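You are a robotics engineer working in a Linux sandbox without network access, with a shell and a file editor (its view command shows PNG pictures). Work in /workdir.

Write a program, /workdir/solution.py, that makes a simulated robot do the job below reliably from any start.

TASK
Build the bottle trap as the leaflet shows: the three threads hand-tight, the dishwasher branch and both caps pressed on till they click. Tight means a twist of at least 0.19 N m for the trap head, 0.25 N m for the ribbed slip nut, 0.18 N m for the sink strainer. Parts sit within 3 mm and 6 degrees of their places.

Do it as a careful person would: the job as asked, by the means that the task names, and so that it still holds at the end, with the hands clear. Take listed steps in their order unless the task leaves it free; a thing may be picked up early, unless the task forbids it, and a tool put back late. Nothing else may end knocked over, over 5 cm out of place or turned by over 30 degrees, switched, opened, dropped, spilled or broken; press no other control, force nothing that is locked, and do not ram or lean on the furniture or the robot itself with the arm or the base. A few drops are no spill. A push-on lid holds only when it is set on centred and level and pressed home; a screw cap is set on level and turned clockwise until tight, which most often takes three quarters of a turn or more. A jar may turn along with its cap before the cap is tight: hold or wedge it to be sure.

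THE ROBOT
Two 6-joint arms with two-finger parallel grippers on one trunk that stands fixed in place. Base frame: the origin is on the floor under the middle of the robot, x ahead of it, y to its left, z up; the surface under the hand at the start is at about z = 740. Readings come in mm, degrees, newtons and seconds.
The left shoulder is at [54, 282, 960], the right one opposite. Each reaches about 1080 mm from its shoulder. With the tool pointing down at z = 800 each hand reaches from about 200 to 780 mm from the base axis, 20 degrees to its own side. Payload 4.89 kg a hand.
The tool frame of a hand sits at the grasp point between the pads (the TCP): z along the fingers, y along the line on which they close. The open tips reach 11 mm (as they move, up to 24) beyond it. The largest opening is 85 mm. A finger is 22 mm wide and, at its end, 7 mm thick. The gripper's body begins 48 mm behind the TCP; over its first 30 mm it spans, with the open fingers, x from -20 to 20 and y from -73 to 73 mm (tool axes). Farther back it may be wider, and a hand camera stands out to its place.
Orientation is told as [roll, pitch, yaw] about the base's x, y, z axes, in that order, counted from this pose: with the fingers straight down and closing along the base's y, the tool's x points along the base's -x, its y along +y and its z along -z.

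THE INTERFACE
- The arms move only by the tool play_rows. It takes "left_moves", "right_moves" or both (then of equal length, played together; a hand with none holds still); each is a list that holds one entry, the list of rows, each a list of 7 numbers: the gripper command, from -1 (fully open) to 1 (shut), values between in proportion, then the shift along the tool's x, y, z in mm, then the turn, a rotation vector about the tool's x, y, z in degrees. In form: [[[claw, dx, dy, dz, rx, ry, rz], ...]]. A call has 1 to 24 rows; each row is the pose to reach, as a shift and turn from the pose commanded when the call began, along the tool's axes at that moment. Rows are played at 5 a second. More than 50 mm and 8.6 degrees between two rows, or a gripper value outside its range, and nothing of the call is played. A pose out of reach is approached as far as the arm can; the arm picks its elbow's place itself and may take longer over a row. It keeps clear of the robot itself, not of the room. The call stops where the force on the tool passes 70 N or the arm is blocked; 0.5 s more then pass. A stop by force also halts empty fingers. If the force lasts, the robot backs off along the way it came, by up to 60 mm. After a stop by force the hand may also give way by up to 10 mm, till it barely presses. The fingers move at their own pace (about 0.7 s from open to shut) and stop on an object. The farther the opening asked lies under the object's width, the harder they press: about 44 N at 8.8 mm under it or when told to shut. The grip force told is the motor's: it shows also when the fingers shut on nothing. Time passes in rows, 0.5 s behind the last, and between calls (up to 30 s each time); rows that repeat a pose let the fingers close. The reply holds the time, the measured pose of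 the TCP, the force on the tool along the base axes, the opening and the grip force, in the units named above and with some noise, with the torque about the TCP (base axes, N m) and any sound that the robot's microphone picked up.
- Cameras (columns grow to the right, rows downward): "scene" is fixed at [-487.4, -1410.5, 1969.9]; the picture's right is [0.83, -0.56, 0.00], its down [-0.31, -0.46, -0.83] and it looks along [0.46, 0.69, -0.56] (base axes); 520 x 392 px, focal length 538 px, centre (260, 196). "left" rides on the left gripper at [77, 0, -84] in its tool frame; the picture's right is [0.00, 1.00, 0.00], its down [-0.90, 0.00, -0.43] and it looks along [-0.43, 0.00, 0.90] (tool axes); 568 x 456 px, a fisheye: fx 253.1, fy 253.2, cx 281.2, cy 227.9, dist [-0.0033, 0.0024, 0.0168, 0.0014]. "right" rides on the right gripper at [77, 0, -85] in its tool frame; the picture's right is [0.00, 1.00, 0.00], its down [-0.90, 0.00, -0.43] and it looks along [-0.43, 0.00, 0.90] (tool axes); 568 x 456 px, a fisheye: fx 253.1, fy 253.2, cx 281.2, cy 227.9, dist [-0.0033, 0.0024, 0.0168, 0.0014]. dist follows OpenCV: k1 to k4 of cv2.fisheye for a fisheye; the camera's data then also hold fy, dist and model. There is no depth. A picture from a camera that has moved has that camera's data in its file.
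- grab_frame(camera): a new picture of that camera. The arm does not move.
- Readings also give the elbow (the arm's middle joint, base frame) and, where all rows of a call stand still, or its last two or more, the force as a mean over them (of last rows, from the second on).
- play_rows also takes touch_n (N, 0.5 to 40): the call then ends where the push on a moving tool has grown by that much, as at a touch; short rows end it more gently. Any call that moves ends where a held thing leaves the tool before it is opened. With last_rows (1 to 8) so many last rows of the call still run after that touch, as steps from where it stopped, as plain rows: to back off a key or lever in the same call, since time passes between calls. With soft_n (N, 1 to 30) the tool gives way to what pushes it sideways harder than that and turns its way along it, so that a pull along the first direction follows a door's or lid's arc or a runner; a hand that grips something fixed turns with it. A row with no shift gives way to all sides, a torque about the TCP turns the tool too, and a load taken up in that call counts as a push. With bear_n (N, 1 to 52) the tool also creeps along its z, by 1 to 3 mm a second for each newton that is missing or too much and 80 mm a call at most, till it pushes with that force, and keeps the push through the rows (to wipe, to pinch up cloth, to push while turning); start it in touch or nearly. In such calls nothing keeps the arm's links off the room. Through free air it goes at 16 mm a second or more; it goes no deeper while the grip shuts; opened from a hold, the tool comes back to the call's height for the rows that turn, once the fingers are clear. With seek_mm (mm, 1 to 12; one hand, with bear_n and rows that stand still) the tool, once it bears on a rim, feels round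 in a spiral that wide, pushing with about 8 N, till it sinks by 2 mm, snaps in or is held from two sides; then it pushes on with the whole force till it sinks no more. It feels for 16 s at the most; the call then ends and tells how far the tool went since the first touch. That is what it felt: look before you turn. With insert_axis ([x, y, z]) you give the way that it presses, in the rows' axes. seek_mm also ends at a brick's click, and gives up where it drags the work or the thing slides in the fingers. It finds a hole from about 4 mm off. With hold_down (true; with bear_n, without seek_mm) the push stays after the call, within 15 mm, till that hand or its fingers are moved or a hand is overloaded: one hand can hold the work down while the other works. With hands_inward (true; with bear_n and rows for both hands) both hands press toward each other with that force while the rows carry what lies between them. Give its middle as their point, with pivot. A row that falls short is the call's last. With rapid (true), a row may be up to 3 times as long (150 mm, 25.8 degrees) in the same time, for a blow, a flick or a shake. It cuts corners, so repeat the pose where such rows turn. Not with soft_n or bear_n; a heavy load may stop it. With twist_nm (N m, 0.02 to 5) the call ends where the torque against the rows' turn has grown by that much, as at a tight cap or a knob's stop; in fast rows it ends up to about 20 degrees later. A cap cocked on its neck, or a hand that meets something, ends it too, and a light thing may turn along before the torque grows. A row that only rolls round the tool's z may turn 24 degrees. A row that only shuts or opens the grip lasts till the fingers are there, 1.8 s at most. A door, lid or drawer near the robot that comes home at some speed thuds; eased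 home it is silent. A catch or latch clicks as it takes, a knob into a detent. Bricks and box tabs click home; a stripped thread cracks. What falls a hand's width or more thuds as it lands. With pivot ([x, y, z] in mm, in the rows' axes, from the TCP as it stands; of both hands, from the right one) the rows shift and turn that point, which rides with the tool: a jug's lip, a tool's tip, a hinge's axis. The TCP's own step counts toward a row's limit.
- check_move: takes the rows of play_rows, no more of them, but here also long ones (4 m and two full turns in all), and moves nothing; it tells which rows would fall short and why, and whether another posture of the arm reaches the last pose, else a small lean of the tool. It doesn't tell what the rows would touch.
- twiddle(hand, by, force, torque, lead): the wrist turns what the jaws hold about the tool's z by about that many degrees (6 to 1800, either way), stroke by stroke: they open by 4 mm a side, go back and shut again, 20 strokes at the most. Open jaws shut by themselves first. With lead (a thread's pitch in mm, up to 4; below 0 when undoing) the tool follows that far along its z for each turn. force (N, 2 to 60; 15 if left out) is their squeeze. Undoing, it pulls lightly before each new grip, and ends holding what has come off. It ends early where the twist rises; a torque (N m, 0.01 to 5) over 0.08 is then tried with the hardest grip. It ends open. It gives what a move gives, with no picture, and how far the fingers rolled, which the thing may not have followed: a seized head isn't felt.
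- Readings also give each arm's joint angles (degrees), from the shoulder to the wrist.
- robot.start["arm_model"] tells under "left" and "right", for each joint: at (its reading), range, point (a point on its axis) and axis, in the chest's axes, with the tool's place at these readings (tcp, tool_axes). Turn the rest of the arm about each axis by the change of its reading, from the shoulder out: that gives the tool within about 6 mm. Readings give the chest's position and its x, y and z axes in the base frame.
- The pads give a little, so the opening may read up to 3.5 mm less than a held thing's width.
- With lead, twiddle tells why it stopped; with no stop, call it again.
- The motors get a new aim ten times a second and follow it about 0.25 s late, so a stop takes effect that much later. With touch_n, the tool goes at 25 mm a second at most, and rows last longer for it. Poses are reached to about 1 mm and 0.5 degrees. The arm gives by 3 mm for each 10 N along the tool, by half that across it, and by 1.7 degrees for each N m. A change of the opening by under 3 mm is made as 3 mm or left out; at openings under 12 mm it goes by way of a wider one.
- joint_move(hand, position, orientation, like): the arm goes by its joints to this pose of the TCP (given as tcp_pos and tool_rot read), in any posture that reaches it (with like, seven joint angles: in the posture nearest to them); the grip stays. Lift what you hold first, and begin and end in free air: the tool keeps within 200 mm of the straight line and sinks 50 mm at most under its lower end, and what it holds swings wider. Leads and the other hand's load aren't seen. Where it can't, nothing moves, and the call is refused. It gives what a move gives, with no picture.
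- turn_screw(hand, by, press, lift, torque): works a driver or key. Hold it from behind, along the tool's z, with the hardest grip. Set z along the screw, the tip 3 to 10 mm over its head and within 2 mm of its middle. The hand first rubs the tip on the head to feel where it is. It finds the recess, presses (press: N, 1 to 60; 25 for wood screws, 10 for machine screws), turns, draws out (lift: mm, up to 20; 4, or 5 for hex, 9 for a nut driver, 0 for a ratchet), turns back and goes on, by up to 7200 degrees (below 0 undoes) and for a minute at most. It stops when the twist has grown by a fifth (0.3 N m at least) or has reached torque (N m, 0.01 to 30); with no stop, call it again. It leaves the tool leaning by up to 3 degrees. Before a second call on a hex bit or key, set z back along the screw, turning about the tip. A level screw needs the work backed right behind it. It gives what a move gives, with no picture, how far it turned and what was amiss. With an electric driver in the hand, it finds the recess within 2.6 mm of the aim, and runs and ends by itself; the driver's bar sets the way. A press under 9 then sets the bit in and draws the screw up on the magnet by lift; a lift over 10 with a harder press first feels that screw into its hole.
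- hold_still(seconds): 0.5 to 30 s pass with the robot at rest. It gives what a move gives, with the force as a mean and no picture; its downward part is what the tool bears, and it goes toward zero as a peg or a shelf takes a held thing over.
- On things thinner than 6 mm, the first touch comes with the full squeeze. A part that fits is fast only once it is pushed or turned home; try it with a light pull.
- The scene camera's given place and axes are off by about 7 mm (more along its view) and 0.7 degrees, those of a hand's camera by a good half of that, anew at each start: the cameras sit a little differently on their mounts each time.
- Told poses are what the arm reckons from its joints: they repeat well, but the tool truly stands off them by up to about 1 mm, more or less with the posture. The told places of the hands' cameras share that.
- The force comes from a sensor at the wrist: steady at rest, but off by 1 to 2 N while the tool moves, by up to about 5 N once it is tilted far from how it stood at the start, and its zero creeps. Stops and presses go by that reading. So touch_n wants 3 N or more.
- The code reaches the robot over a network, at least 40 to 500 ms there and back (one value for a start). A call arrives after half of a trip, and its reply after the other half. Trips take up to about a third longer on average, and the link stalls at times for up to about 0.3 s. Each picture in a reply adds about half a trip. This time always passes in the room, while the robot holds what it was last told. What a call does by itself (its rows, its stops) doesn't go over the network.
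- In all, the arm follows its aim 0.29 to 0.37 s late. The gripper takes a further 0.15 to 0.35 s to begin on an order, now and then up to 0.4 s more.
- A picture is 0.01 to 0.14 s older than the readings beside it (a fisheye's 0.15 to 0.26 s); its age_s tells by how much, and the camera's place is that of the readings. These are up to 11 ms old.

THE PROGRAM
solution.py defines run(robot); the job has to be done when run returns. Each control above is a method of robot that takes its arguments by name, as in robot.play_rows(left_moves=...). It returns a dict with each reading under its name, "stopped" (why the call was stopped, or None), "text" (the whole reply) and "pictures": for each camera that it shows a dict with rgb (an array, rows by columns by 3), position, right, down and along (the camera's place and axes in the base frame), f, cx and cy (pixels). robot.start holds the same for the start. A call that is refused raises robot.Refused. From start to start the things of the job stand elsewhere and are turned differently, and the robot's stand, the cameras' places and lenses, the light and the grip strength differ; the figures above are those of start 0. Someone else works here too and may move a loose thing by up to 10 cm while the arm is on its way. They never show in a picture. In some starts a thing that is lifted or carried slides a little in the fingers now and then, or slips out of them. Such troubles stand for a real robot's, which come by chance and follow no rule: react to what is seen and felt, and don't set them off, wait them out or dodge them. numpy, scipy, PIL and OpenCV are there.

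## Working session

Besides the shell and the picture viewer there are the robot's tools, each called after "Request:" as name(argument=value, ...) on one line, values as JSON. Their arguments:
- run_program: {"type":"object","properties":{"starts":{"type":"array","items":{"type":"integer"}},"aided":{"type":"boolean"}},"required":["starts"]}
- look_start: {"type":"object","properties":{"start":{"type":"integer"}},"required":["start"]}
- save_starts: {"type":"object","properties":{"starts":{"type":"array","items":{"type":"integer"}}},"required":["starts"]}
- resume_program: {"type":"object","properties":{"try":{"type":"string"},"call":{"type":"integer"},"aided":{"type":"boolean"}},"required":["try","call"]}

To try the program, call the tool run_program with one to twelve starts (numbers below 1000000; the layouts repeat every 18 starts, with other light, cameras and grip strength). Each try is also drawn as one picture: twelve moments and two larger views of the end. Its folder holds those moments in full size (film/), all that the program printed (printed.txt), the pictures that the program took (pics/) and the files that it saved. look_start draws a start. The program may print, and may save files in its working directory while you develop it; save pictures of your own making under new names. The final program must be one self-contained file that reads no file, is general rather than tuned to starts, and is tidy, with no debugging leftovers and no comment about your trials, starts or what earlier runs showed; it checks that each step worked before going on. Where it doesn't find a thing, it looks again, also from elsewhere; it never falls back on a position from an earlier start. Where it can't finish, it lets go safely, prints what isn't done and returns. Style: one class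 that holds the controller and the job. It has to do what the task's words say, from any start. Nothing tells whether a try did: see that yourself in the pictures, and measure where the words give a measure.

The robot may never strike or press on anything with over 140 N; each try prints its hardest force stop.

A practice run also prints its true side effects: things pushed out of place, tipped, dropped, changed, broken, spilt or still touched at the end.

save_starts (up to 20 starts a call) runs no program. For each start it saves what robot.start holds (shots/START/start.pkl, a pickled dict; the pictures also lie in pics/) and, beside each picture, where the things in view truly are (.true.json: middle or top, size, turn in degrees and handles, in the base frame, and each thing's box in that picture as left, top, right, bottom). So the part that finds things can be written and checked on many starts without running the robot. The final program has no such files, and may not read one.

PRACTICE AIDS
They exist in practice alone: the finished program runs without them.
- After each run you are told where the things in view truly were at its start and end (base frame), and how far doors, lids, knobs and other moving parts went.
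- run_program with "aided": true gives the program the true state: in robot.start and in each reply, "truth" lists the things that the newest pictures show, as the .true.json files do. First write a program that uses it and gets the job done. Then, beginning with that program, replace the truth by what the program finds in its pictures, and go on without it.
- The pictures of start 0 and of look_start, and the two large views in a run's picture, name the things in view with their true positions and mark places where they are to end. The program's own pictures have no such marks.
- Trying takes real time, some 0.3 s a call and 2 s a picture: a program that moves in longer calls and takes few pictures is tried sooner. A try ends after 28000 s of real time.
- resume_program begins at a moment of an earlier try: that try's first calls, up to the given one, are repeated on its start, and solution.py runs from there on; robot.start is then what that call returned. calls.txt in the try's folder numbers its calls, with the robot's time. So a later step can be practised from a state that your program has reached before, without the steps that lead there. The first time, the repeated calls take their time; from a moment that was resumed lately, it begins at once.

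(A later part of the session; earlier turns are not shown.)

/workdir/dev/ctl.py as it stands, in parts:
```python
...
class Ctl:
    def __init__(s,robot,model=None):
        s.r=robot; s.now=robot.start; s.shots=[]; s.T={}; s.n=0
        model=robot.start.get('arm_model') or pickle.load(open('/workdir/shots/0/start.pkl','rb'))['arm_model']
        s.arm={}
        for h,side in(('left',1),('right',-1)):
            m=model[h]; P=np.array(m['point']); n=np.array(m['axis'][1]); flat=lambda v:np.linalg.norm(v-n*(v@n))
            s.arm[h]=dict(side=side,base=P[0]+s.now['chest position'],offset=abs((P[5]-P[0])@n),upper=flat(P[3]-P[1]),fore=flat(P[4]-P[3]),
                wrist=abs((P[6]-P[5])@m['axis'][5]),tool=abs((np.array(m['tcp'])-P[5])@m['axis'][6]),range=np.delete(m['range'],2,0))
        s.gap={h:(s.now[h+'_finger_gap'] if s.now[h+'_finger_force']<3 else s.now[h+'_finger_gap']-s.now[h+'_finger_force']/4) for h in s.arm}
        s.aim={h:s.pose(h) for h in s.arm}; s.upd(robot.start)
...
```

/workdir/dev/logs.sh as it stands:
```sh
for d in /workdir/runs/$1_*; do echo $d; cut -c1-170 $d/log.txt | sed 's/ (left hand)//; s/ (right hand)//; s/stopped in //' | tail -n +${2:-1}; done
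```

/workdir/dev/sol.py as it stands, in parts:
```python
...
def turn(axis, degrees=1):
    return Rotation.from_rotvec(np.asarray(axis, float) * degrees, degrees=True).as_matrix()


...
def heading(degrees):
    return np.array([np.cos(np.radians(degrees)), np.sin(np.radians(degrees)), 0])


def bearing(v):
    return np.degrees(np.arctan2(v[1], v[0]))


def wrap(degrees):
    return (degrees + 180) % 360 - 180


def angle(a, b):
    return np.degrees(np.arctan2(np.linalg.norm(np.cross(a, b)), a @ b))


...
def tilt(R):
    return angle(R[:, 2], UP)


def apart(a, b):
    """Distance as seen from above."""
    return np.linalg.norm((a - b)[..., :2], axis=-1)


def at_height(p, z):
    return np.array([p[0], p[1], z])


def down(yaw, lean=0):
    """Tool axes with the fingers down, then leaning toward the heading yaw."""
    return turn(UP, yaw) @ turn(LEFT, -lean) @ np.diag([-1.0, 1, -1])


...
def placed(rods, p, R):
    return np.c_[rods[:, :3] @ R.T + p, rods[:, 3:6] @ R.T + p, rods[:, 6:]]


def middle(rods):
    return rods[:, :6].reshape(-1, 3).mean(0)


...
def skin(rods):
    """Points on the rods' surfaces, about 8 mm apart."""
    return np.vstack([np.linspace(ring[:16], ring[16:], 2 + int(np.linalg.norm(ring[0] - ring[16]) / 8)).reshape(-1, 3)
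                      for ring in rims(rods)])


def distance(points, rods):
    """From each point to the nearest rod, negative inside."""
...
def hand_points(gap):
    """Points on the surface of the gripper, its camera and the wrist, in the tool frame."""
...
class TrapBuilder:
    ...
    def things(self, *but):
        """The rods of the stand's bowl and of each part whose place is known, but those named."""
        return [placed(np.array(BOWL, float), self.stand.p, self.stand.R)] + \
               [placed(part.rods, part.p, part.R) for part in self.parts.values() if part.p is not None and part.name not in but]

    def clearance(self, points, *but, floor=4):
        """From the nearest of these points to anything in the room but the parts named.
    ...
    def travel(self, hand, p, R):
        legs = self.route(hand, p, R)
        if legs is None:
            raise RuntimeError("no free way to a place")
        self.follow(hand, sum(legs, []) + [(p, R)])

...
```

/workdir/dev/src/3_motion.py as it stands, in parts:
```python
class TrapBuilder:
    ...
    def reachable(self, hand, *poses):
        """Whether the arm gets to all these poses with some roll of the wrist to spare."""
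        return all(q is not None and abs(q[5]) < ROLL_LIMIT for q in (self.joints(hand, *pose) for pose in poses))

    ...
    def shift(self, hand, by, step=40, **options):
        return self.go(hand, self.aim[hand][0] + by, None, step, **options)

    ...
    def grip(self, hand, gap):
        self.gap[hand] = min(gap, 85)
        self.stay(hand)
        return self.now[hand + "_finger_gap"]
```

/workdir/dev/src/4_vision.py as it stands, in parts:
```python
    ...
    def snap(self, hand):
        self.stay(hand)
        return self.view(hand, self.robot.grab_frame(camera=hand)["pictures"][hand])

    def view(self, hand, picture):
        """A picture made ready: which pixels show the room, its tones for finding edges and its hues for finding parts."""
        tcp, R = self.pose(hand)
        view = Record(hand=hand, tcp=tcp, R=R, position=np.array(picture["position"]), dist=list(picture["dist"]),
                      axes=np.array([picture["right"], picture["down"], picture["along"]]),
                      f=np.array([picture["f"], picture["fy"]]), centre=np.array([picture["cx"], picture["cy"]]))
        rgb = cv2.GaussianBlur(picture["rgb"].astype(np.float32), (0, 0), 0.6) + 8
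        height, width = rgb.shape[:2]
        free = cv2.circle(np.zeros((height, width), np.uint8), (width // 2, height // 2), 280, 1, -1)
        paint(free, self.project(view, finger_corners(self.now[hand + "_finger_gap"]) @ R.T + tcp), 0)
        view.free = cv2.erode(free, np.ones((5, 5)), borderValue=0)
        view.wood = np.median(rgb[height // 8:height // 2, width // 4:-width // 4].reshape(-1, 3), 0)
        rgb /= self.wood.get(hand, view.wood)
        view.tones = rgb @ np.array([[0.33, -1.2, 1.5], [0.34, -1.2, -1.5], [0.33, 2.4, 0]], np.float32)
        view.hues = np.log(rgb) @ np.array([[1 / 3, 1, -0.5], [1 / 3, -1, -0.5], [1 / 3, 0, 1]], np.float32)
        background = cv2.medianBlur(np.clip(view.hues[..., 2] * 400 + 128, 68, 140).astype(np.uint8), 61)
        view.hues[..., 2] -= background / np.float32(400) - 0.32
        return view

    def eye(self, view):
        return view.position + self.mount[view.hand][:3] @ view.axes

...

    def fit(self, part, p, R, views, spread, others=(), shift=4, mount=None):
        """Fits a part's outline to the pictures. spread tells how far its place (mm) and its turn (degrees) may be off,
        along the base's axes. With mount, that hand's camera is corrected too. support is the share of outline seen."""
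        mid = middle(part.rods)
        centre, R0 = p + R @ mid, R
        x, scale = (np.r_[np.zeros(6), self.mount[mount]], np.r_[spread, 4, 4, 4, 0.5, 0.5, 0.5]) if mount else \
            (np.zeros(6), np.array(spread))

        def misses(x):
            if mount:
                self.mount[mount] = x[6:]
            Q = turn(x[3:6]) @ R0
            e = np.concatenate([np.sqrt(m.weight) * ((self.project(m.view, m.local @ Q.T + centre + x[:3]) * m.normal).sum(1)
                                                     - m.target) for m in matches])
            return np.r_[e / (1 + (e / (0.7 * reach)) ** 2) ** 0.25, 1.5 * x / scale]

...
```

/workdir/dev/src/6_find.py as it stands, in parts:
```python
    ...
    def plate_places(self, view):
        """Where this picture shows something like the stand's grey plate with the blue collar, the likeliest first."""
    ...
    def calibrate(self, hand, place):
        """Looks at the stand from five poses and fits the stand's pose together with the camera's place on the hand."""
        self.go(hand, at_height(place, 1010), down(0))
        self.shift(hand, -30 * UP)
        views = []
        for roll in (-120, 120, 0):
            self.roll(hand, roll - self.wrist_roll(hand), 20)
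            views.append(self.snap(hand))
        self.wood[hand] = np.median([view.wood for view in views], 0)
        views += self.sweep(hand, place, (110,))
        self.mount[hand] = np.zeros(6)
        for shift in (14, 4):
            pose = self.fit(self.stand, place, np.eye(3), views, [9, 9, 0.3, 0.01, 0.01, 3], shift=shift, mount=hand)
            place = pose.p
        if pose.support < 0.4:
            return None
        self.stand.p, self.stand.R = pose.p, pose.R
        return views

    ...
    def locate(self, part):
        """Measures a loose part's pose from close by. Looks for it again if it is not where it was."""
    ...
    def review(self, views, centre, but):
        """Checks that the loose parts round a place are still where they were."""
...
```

```bash
cd /workdir; cat runs/019_start14/solution.py; sh dev/logs.sh 019 | head -50
```

```text
import sys,time; sys.path.insert(0,'/workdir/dev')
from seq import *
def run(robot):
    c=Seq(robot); h='right'; c.rep(h); c.snap(h); c.show('spigot cap','dishwasher branch'); S=c.xy('dishwasher branch',20); top=978; up=top+80
    c.look(h,[*S,972],35,5,170,'side0'); c.go(h,[520,-200,1080],down(0))
    z=c.pick(h,'strainer gasket',755,48,90,squeeze=0.67,up=up); c.lower(h,'strainer gasket',S,z,top+10,top-2,90); c.let(h,'strainer gasket',60)
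    c.look(h,[*S,top],0,90,150,'gasket');c.go(h,[520,-100,1080],down(0)); c.look(h,[*S,972],35,5,170,'side1'); c.go(h,[520,-100,1080],down(0))
    c.gap[h]=36
    for y in(90,20):
        c.go(h,[*S,top+30+tip(36)],down(y)); c.go(h,[*S,top+5+tip(36)]); c.go(h,[*S,top-6+tip(36)],step=1.5,touch_n=4); c.rep(h,'tips %.1f'%(c.pose(h)[0][2]-tip(36))); c.show('strainer gasket'); c.shift(h,[0,0,30]); c.show('strainer gasket')
    c.look(h,[*S,top],0,90,150,'gasket');c.go(h,[520,-100,1080],down(0)); c.look(h,[*S,972],35,5,170,'side2'); c.go(h,[520,-100,1080],down(0))
    n='sink strainer'; z=c.pick(h,n,792-9,58,90,squeeze=10,up=up+30); c.lower(h,n,S,z,top+10,top-30,0)
    l='left'; V=c.xy('dishwasher branch',-35.5); y=c.T['dishwasher branch']['yaw']
    R=down(y+180,62); c.gap[l]=50
    p=np.array([*V,956])-R[:,2]*(tip(28)-14)
    c.go(l,p-R[:,2]*120+[0,0,30],R); c.go(l,p-R[:,2]*50); c.go(l,p,touch_n=5); c.rep(l,'straddle'); c.grip(l,24); c.rep(l)
    tot=0; Y=lambda:[c.T[k]['yaw'] for k in('trap bowl stand','trap head','dip tube','dishwasher branch',n)]
    def regrip(back):
        c.grip(h,70); c.go(h,[*S,965+z-tot/180]); c.roll(h,back,24); c.go(h,[*S,965+z-tot/180]); c.grip(h,48); c.still(h,bear_n=8)
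    c.still(h,bear_n=8)
    for i in range(20):
        if 165-c.j7(h)<60: regrip(-165-c.j7(h))
        a=c.j7(h); st=c.roll(h,min(165-a,96),4,bear_n=8,twist_nm=0.15)
        tot+=c.j7(h)-a; c.rep(h,'turn %d %s'%(tot,Y())); c.show(n,'strainer gasket')
        if st: break
    for t in (0.2,0.26,0.35,0.5):
        regrip(-90 if c.j7(h)>100 else 1); c.rep(h,'ready')
        a=c.j7(h); c.roll(h,24,1,bear_n=12,twist_nm=t); tot+=c.j7(h)-a; c.rep(h,'T %.2f tot %d %s'%(t,tot,Y())); c.rep(l); c.show(n)
    c.let(h,n,60); c.grip(l,50); c.shift(l,-R[:,2]*120); c.show('dishwasher branch','spigot cap','strainer gasket')
    c.go(h,[520,-100,1080],down(0)); c.look(h,[*S,972],35,5,170,'side3')
/workdir/runs/019_start14
0  p=636.3,57.7,1052.8 r=-0.1,-0.1,-90.1 F=0.1,-0.1,-0.8 Mz=0.01 g=34.7/0.0
   TRUTH spigot cap [637.0, 58.0, 971.0] yaw -39.0 tilt 1 [961.0, 982.0]
   TRUTH dishwasher branch [635.0, 22.0, 951.0] yaw -92.0 tilt 1 [923.0, 979.0]
9 grip strainer gasket p=585,-300,776.5 r=-0.2,-0.1,89.8 F=-0.3,0,0.2 Mz=0.02 g=48.1/0.2
   TRUTH strainer gasket [585.0, -300.0, 1045.0] yaw -90.0 tilt 1 [1041.0, 1049.0]
14 lowered, base z 975.7 p=633.8,2.5,992.2 r=-0.2,-0.1,89.8 F=0,0.3,-0.3 Mz=0.02 g=48.1/0.9
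   TRUTH strainer gasket [634.0, 2.0, 979.0] yaw -90.0 tilt 1 [975.0, 983.0]
   TRUTH strainer gasket [633.0, 2.0, 973.0] yaw -90.0 tilt 2 [968.0, 977.0]
25 tips 974.7 p=634.8,2,998.1 r=0.2,0,89.9 F=0,0.2,1 Mz=0.04 g=36.0/0.1 row 10: touch
   TRUTH strainer gasket [634.0, 2.0, 972.0] yaw -90.0 tilt 1 [968.0, 976.0]
   TRUTH strainer gasket [634.0, 2.0, 972.0] yaw -90.0 tilt 1 [968.0, 976.0]
29 tips 974.8 p=633.9,1.6,998.2 r=0.1,-0.1,20.2 F=-0.1,0.2,0.8 Mz=0.04 g=36.0/0.2 row 10: touch
   TRUTH strainer gasket [634.0, 2.0, 972.0] yaw -90.0 tilt 1 [968.0, 976.0]
   TRUTH strainer gasket [634.0, 2.0, 972.0] yaw -90.0 tilt 1 [968.0, 976.0]
40 grip sink strainer p=683.4,-120.7,803.2 r=0,0.2,90.2 F=-1.1,-0.5,0.5 Mz=0.05 g=57.6/39.1
   TRUTH sink strainer [682.0, -122.0, 1057.0] yaw 95.0 tilt 0 [1037.0, 1077.0]
45 lowered, base z 965.2 p=634.5,1.1,1016.4 r=-0.2,-0.3,-0.2 F=0.5,-1.4,-1.7 Mz=0.03 g=57.6/39.3 row 7: touch
   TRUTH sink strainer [633.0, 1.0, 985.0] yaw 4.0 tilt 1 [965.0, 1006.0]
48 straddle p=635.5,65.1,961.4 r=-0.1,62.1,87.9 F=2.7,-1.7,-1.5 Mz=-0.34 g=50.4/0.1
49  p=635.5,65.2,961.5 r=-0.1,62.2,87.9 F=2.7,-1.5,-1.1 Mz=-0.33 g=24.5/0.4
51 turn 95 [-90.0, -95.0, 20.0, -90.0, -91.0] p=634.9,1.6,1015.8 r=0.4,0.3,-95.8 F=-0.3,-2.2,6.5 Mz=0.07 g=57.6/39.6
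   TRUTH sink strainer [635.0, 3.0, 985.0] yaw -91.0 tilt 1 [964.0, 1005.0]
   TRUTH strainer gasket [634.0, 3.0, 972.0] yaw -88.0 tilt 1 [968.0, 976.0]
58 turn 191 [-90.0, -95.0, 21.0, -90.0, 173.0] p=635.5,2.2,1014.2 r=-0.8,-0.2,94.4 F=-0.4,-0.5,8.4 Mz=0.06 g=56.9/36.1
   TRUTH sink strainer [635.0, 2.0, 984.0] yaw 173.0 tilt 1 [963.0, 1005.0]
   TRUTH strainer gasket [634.0, 2.0, 972.0] yaw -88.0 tilt 1 [967.0, 976.0]
59 turn 287 [-90.0, -95.0, 20.0, -91.0, 77.0] p=635.3,1.3,1013.4 r=-0.6,-0.5,-1.6 F=0.2,-3.3,8 Mz=0.06 g=56.9/35.9
   TRUTH sink strainer [634.0, 2.0, 983.0] yaw 77.0 tilt 1 [963.0, 1004.0]
   TRUTH strainer gasket [634.0, 2.0, 971.0] yaw -89.0 tilt 1 [968.0, 975.0]
60 turn 383 [-90.0, -95.0, 20.0, -90.0, -19.0] p=634.6,1.4,1012.6 r=0.2,-0.2,-97.9 F=-0.4,-3.7,7.7 Mz=0.03 g=56.9/35.7
   TRUTH sink strainer [634.0, 2.0, 983.0] yaw -19.0 tilt 1 [962.0, 1003.0]
   TRUTH strainer gasket [634.0, 2.0, 972.0] yaw -89.0 tilt 1 [968.0, 975.0]
67 turn 479 [-90.0, -95.0, 20.0, -91.0, -115.0] p=634.7,1.7,1013.1 r=-0.7,0,94.8 F=0.9,-0.5,7.5 Mz=0.05 g=57.2/36.2
   TRUTH sink strainer [634.0, 2.0, 982.0] yaw -115.0 tilt 1 [962.0, 1003.0]
   TRUTH strainer gasket [633.0, 2.0, 972.0] yaw -89.0 tilt 1 [968.0, 975.0]
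68 turn 575 [-90.0, -95.0, 19.0, -91.0, 148.0] p=634.4,0.6,1012.2 r=-0.3,-0.4,-1.5 F=1.2,-1.7,7.3 Mz=0.06 g=57.2/35.4
   TRUTH sink strainer [634.0, 1.0, 982.0] yaw 148.0 tilt 0 [961.0, 1002.0]
   TRUTH strainer gasket [633.0, 1.0, 971.0] yaw -89.0 tilt 0 [968.0, 975.0]
69 turn 671 [-90.0, -95.0, 20.0, -91.0, 52.0] p=634.6,1.1,1011.7 r=0.3,0.1,-97.4 F=0.1,-1.2,7 Mz=0.05 g=57.2/35.5
   TRUTH sink strainer [634.0, 2.0, 981.0] yaw 52.0 tilt 1 [961.0, 1002.0]
   TRUTH strainer gasket [633.0, 2.0, 971.0] yaw -89.0 tilt 1 [968.0, 975.0]
76 turn 767 [-90.0, -95.0, 20.0, -91.0, -44.0] p=634.8,1.8,1012.5 r=-0.5,0,94.4 F=0.5,-2.2,6.7 Mz=0.06 g=57.6/36.9
   TRUTH sink strainer [634.0, 2.0, 981.0] yaw -44.0 tilt 1 [960.0, 1001.0]
   TRUTH strainer gasket [634.0, 2.0, 972.0] yaw -89.0 tilt 1 [968.0, 975.0]
77 turn 863 [-90.0, -95.0, 20.0, -91.0, -140.0] p=634.8,1.2,1011.8 r=-0.7,-0.4,-1.4 F=0,-3,8.2 Mz=0.05 g=57.6/36.2
   TRUTH sink strainer [634.0, 1.0, 980.0] yaw -140.0 tilt 0 [960.0, 1000.0]
   TRUTH strainer gasket [633.0, 2.0, 971.0] yaw -89.0 tilt 0 [968.0, 975.0]
78 turn 958 [-90.0, -95.0, 20.0, -91.0, 124.0] p=634.6,1.6,1011.3 r=0,0,-97.4 F=-1.3,-3,6.3 Mz=0.05 g=57.6/36.1
   TRUTH sink strainer [634.0, 2.0, 980.0] yaw 124.0 tilt 1 [959.0, 1000.0]
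```

```bash
cd /workdir/dev/src; python3 - <<'EOF'
s=open('4_vision.py').read()
s=s.replace("def fit(self, part, p, R, views, spread, others=(), shift=4, mount=None):","def fit(self, part, p, R, views, spread, others=(), shift=4, axes=np.eye(3), mount=None):")
s=s.replace("along the base's axes. With mount","along these axes. With mount")
s=s.replace("1.5 * x / scale]","1.5 * np.r_[x[:3] @ axes, x[3:6] @ axes, x[6:]] / scale]")
open('4_vision.py','w').write(s)
s=open('6_find.py').read()
s=s.replace("""        self.wood[hand] = np.median(""","""        places = [p for view in views for p in self.plate_places(view) if apart(p, place) < 40]
        if len(places) < 2:
            return None
        place = np.mean(places, 0)
        self.wood[hand] = np.median(""")
open('6_find.py','w').write(s)
EOF
cat > 7_grasp.py <<'EOF'
    # ---------------------------------------------------------------- taking and putting down

    def grasp_room(self, part, grasp, p, R):
        """The room round the open hand, on its way in to this grasp of a part at this pose."""
        q, Q = p + R @ grasp.p, R @ grasp.R
        points = hand_points(grasp.opening) @ Q.T + q
        if not self.reachable(part.hand, (q, Q), (q - 45 * Q[:, 2], Q)):
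            return -1
        return min(self.clearance(points - back * Q[:, 2], part.name, floor=6) for back in (0, 22, 45))

    def top_grasps(self, part):
        """Grasps along the part's axis, as tool poses in its frame, with the roomiest first."""
        tips, width, squeeze = part.grip
        on_peg = not part.rests and part.p[2] > BOARD + 4
        tips = tips if on_peg else max(tips, 1.5)
        grasps = []
        for yaw in range(0, 360, 15):
            for spare in (14, 8):
                grasp = Record(p=(tips + tip(width)) * UP, R=down(yaw), width=width, squeeze=squeeze, opening=width + spare)
                own = distance(hand_points(grasp.opening) @ grasp.R.T + grasp.p, part.rods).min()
                grasp.room = min(self.grasp_room(part, grasp, part.p, part.R), 20) if own > 2 else -1
                if part.aim is not None:       # the side pipe shows best, and is carried best, across the jaws
                    grasp.merit = -4 * abs(np.sin(np.radians(yaw))) if self.mount_poses(part, *self.in_hand(grasp)) else -99
                else:
                    grasp.merit = -0.01 * abs(wrap(bearing(part.R @ heading(yaw)) - bearing(-self.aim[part.hand][1][:, 0])))
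                grasp.merit += min(grasp.room, 12) + 0.2 * grasp.room + 0.4 * spare
                grasps.append(grasp)
        return sorted((g for g in grasps if g.room > 3 and g.merit > -50), key=lambda g: -g.merit)

    def side_grasps(self, part):
        """Grasps across the part's axis with level jaws, the best for each slant of the tool to that axis."""
        heights = np.arange(0.5, part.rods[:, 5].max())
        main = part.rods[~part.rods[:, [0, 1, 3, 4]].any(1)]
        radius = np.where((heights[:, None] > main[:, 2]) & (heights[:, None] < main[:, 5]), main[:, 6], 0).max(1)
        level = np.cross(part.R[:, 2], UP)
        for across in (level, -level) if np.linalg.norm(level) > 0.1 else map(heading, range(0, 360, 45)):
            frame = turn(UP, bearing(across @ part.R) - 90)
            for slant in range(-150, 151, 10):
                R, found = frame @ down(0, slant), []
                for station in np.linspace(max(heights[-1] - 45, 8), heights[-1] - 2, 6) if (part.R @ R)[2, 2] < -0.4 else ():
                    for depth in (2, 5, 9, 14):
                        x, _, z = ((heights - station)[:, None] * R[2]).T
                        under = radius * (abs(x) < 11) * (z < depth - 1) * (z > depth - 34)
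                        width, line = 2 * under.max(), (under > under.max() - 0.5).sum()
                        if width == 0 or line < 8:
                            continue
                        grasp = Record(p=station * UP + (depth - tip(width)) * R[:, 2], R=R, width=width, opening=width + 12,
                                       squeeze=min(part.grip[2] + 1, 10))
                        if min(distance(hand_points(gap) @ R.T + grasp.p - back * R[:, 2], part.rods).min() - spare for gap, back, spare
                               in ((width, 0, -0.6), (grasp.opening, 0, 3), (grasp.opening, 20, 3))) > 0:
                            grasp.room = self.grasp_room(part, grasp, part.p, part.R)
                            grasp.merit = min(grasp.room, 12) + 0.4 * min(line, 20) + 0.3 * depth
                            found += [grasp] * bool(grasp.room > 6)
                yield from sorted(found, key=lambda g: -g.merit)[:2]

    @staticmethod
    def in_hand(grasp):
        """The part's pose in the tool frame."""
        return -grasp.R.T @ grasp.p, grasp.R.T

    def free_spots(self, part, near):
        """Places on the board, clear of the trap, with room to spare and near this point: the best few."""
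        spots = [self.stand.p + self.stand.R @ [x, y, 0] for x in range(-165, 70, 15) for y in range(-315, 316, 15)
                 if np.hypot(x, y) > 150 and not (abs(x) < 90 and -190 < y < 0)]
        rods = np.vstack([*self.things(part.name), placed(np.array(PEGS, float), self.stand.p, self.stand.R)])
        room = np.minimum(distance(np.array(spots) + 10 * UP, rods), self.stand.p[0] + 105 - np.array(spots)[:, 0])
        best = []
        for i in np.argsort(0.08 * apart(np.array(spots), near) - np.minimum(room, 95)):
            if len(best) < 5 and all(apart(spots[i], other) > 50 for other in best):
                best.append(spots[i])
        return best

    def resting_place(self, part, grasp, spots, lean=0):
        """Where and how turned to put down a part so held, with its axis leaning so: its pose and its merit."""
        best, outside = None, skin(part.rods)
        for rank, spot in enumerate(spots):
            for yaw in range(0, 360, 30):
                jaws = grasp.R[:, 1]
                R = turn(UP, yaw) @ turn(jaws, lean * np.sign(np.cross(grasp.R[:, 2], jaws) @ UP + 1e-9))
                points = outside @ R.T
                p = spot - at_height(R @ middle(part.rods[:1]), points[:, 2].min())
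                room = min(self.grasp_room(part, grasp, p, R), 14)
                if room < 6 or (best and room - 2 * rank + 10 <= best.merit):
                    continue
                around = self.clearance((points + p)[points[:, 2] + p[2] > BOARD + 6], part.name, floor=99)
                merit = room - 2 * rank + min(around, 40) / 4
                if around > 12 and (not best or merit > best.merit):
                    best = Record(p=p, R=R, merit=merit)
            if best and best.merit > 22 - 2 * rank:
                break
        return best

    def pick(self, part, grasp, views):
        hand = part.hand
        Q = part.R @ grasp.R
        self.gap[hand] = min(grasp.opening, 85)
        self.travel(hand, part.p + part.R @ grasp.p - 45 * Q[:, 2], Q)
        view, others, give = self.snap(hand), self.things(part.name), 2 if tilt(part.R) > 1 else 0.01
        check = self.fit(part, part.p, part.R, [view], [6, 6, 0.3, give, give, 3], others, shift=5)
        if check.support < 0.3 or apart(check.p + check.R @ grasp.p, part.p + part.R @ grasp.p) > 3.5:
            raise RuntimeError("it is no longer where it was")
        self.review([view], part.p, part.name)
        if self.grasp_room(part, grasp, part.p, part.R) < 2:
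            raise RuntimeError("something has come in the way")
        pose = self.fit(part, part.p, part.R, views + [view], [3, 3, 0.3, give, give, 2], others, shift=1)
        part.p, part.R = pose.p, pose.R
        p, R = part.p + part.R @ grasp.p, part.R @ grasp.R
        self.go(hand, p - 20 * R[:, 2], R)
        if self.go(hand, p, R, step=5, touch_n=5):
            raise RuntimeError("the fingers met something on the way to it")
        self.close_on(part, grasp)
        self.held[hand] = Record(part=part, grasp=grasp, origin=(part.p, part.R))
        self.held[hand].p, self.held[hand].R = self.in_hand(grasp)
        part.p, part.on = None, False
        self.shift(hand, 14 * UP, step=4)
        self.shift(hand, 30 * UP, step=15)

    def close_on(self, part, grasp):
        """Shuts the jaws on a part; on a rubber ring just so far that it stays round."""
        hand = part.hand
        gap = self.grip(hand, grasp.width - grasp.squeeze)
        if part.way == "soft":
            for wider in (0.33, 0.67):
                if self.now[hand + "_finger_force"] > 2.5:
                    self.grip(hand, grasp.width + 5)
                    self.grip(hand, grasp.width - grasp.squeeze + wider)
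        elif abs(gap - grasp.width) > 3.5 or self.now[hand + "_finger_force"] < 5:
            raise RuntimeError("the jaws did not get hold of it")

    def let_go(self, hand, back=45):
        """Opens the jaws a little and draws the hand back along its axis."""
        held, (p, R) = self.held[hand], self.pose(hand)
        if held:
            held.part.p, held.part.R, self.held[hand] = p + R @ held.p, R @ held.R, None
        self.aim[hand] = p, self.aim[hand][1]
        self.grip(hand, held.grasp.opening if held else self.now[hand + "_finger_gap"] + 10)
        self.shift(hand, -10 * R[:, 2], step=5)
        self.shift(hand, (10 - back) * R[:, 2], step=20)

    def put_down(self, hand, place):
        """Lowers what the hand holds to a resting place till it touches, and lets go."""
        held = self.held[hand]
        R = place.R @ held.R.T
        p = place.p - R @ held.p
        self.travel(hand, p + 40 * UP, R)
        self.go(hand, p + 8 * UP, step=15, touch_n=5) or self.go(hand, p - 6 * UP, step=1.5, touch_n=3)
        self.let_go(hand)

    def stand_up(self, part, views):
        """Turns a part upright by taking it at a slant and putting it down at the opposite one.
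        One that is upside down is first laid on its side."""
        spots, plans = self.free_spots(part, part.p), []
        grasps = sorted(self.side_grasps(part), key=lambda g: -g.merit)
        for lean in (90,) if tilt(part.R) > 135 else (0, 10):
            for grasp in grasps:
                if len(plans) < 4 and abs(angle(grasp.R[:, 2], -UP) - lean) < 65:
                    place = self.resting_place(part, grasp, spots, lean)
                    plans += [(grasp, place)] if place else []
            if plans:
                grasp, place = max(plans, key=lambda plan: plan[0].merit + plan[1].merit)
                self.pick(part, grasp, views)
                return self.put_down(part.hand, place)
        raise RuntimeError("there is no room to take it")

    def fetch(self, part):
        """Gets a part into the hand, held along its axis."""
        for _ in range(5):
            views = self.locate(part)
            grasps = self.top_grasps(part) if tilt(part.R) < 40 else []
            if grasps:
                return self.pick(part, grasps[0], views)
            self.stand_up(part, views)
        raise RuntimeError("it does not stay upright")

    def set_aside(self, hand):
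        """Puts what the hand holds upright on a free spot of the board."""
        held = self.held[hand]
        grasp = Record(p=-held.R.T @ held.p, R=held.R.T, opening=held.grasp.opening)
        place = self.resting_place(held.part, grasp, self.free_spots(held.part, held.origin[0]))
        self.put_down(hand, place or Record(p=held.origin[0], R=held.origin[1]))

EOF
```

```text
(no output)
```

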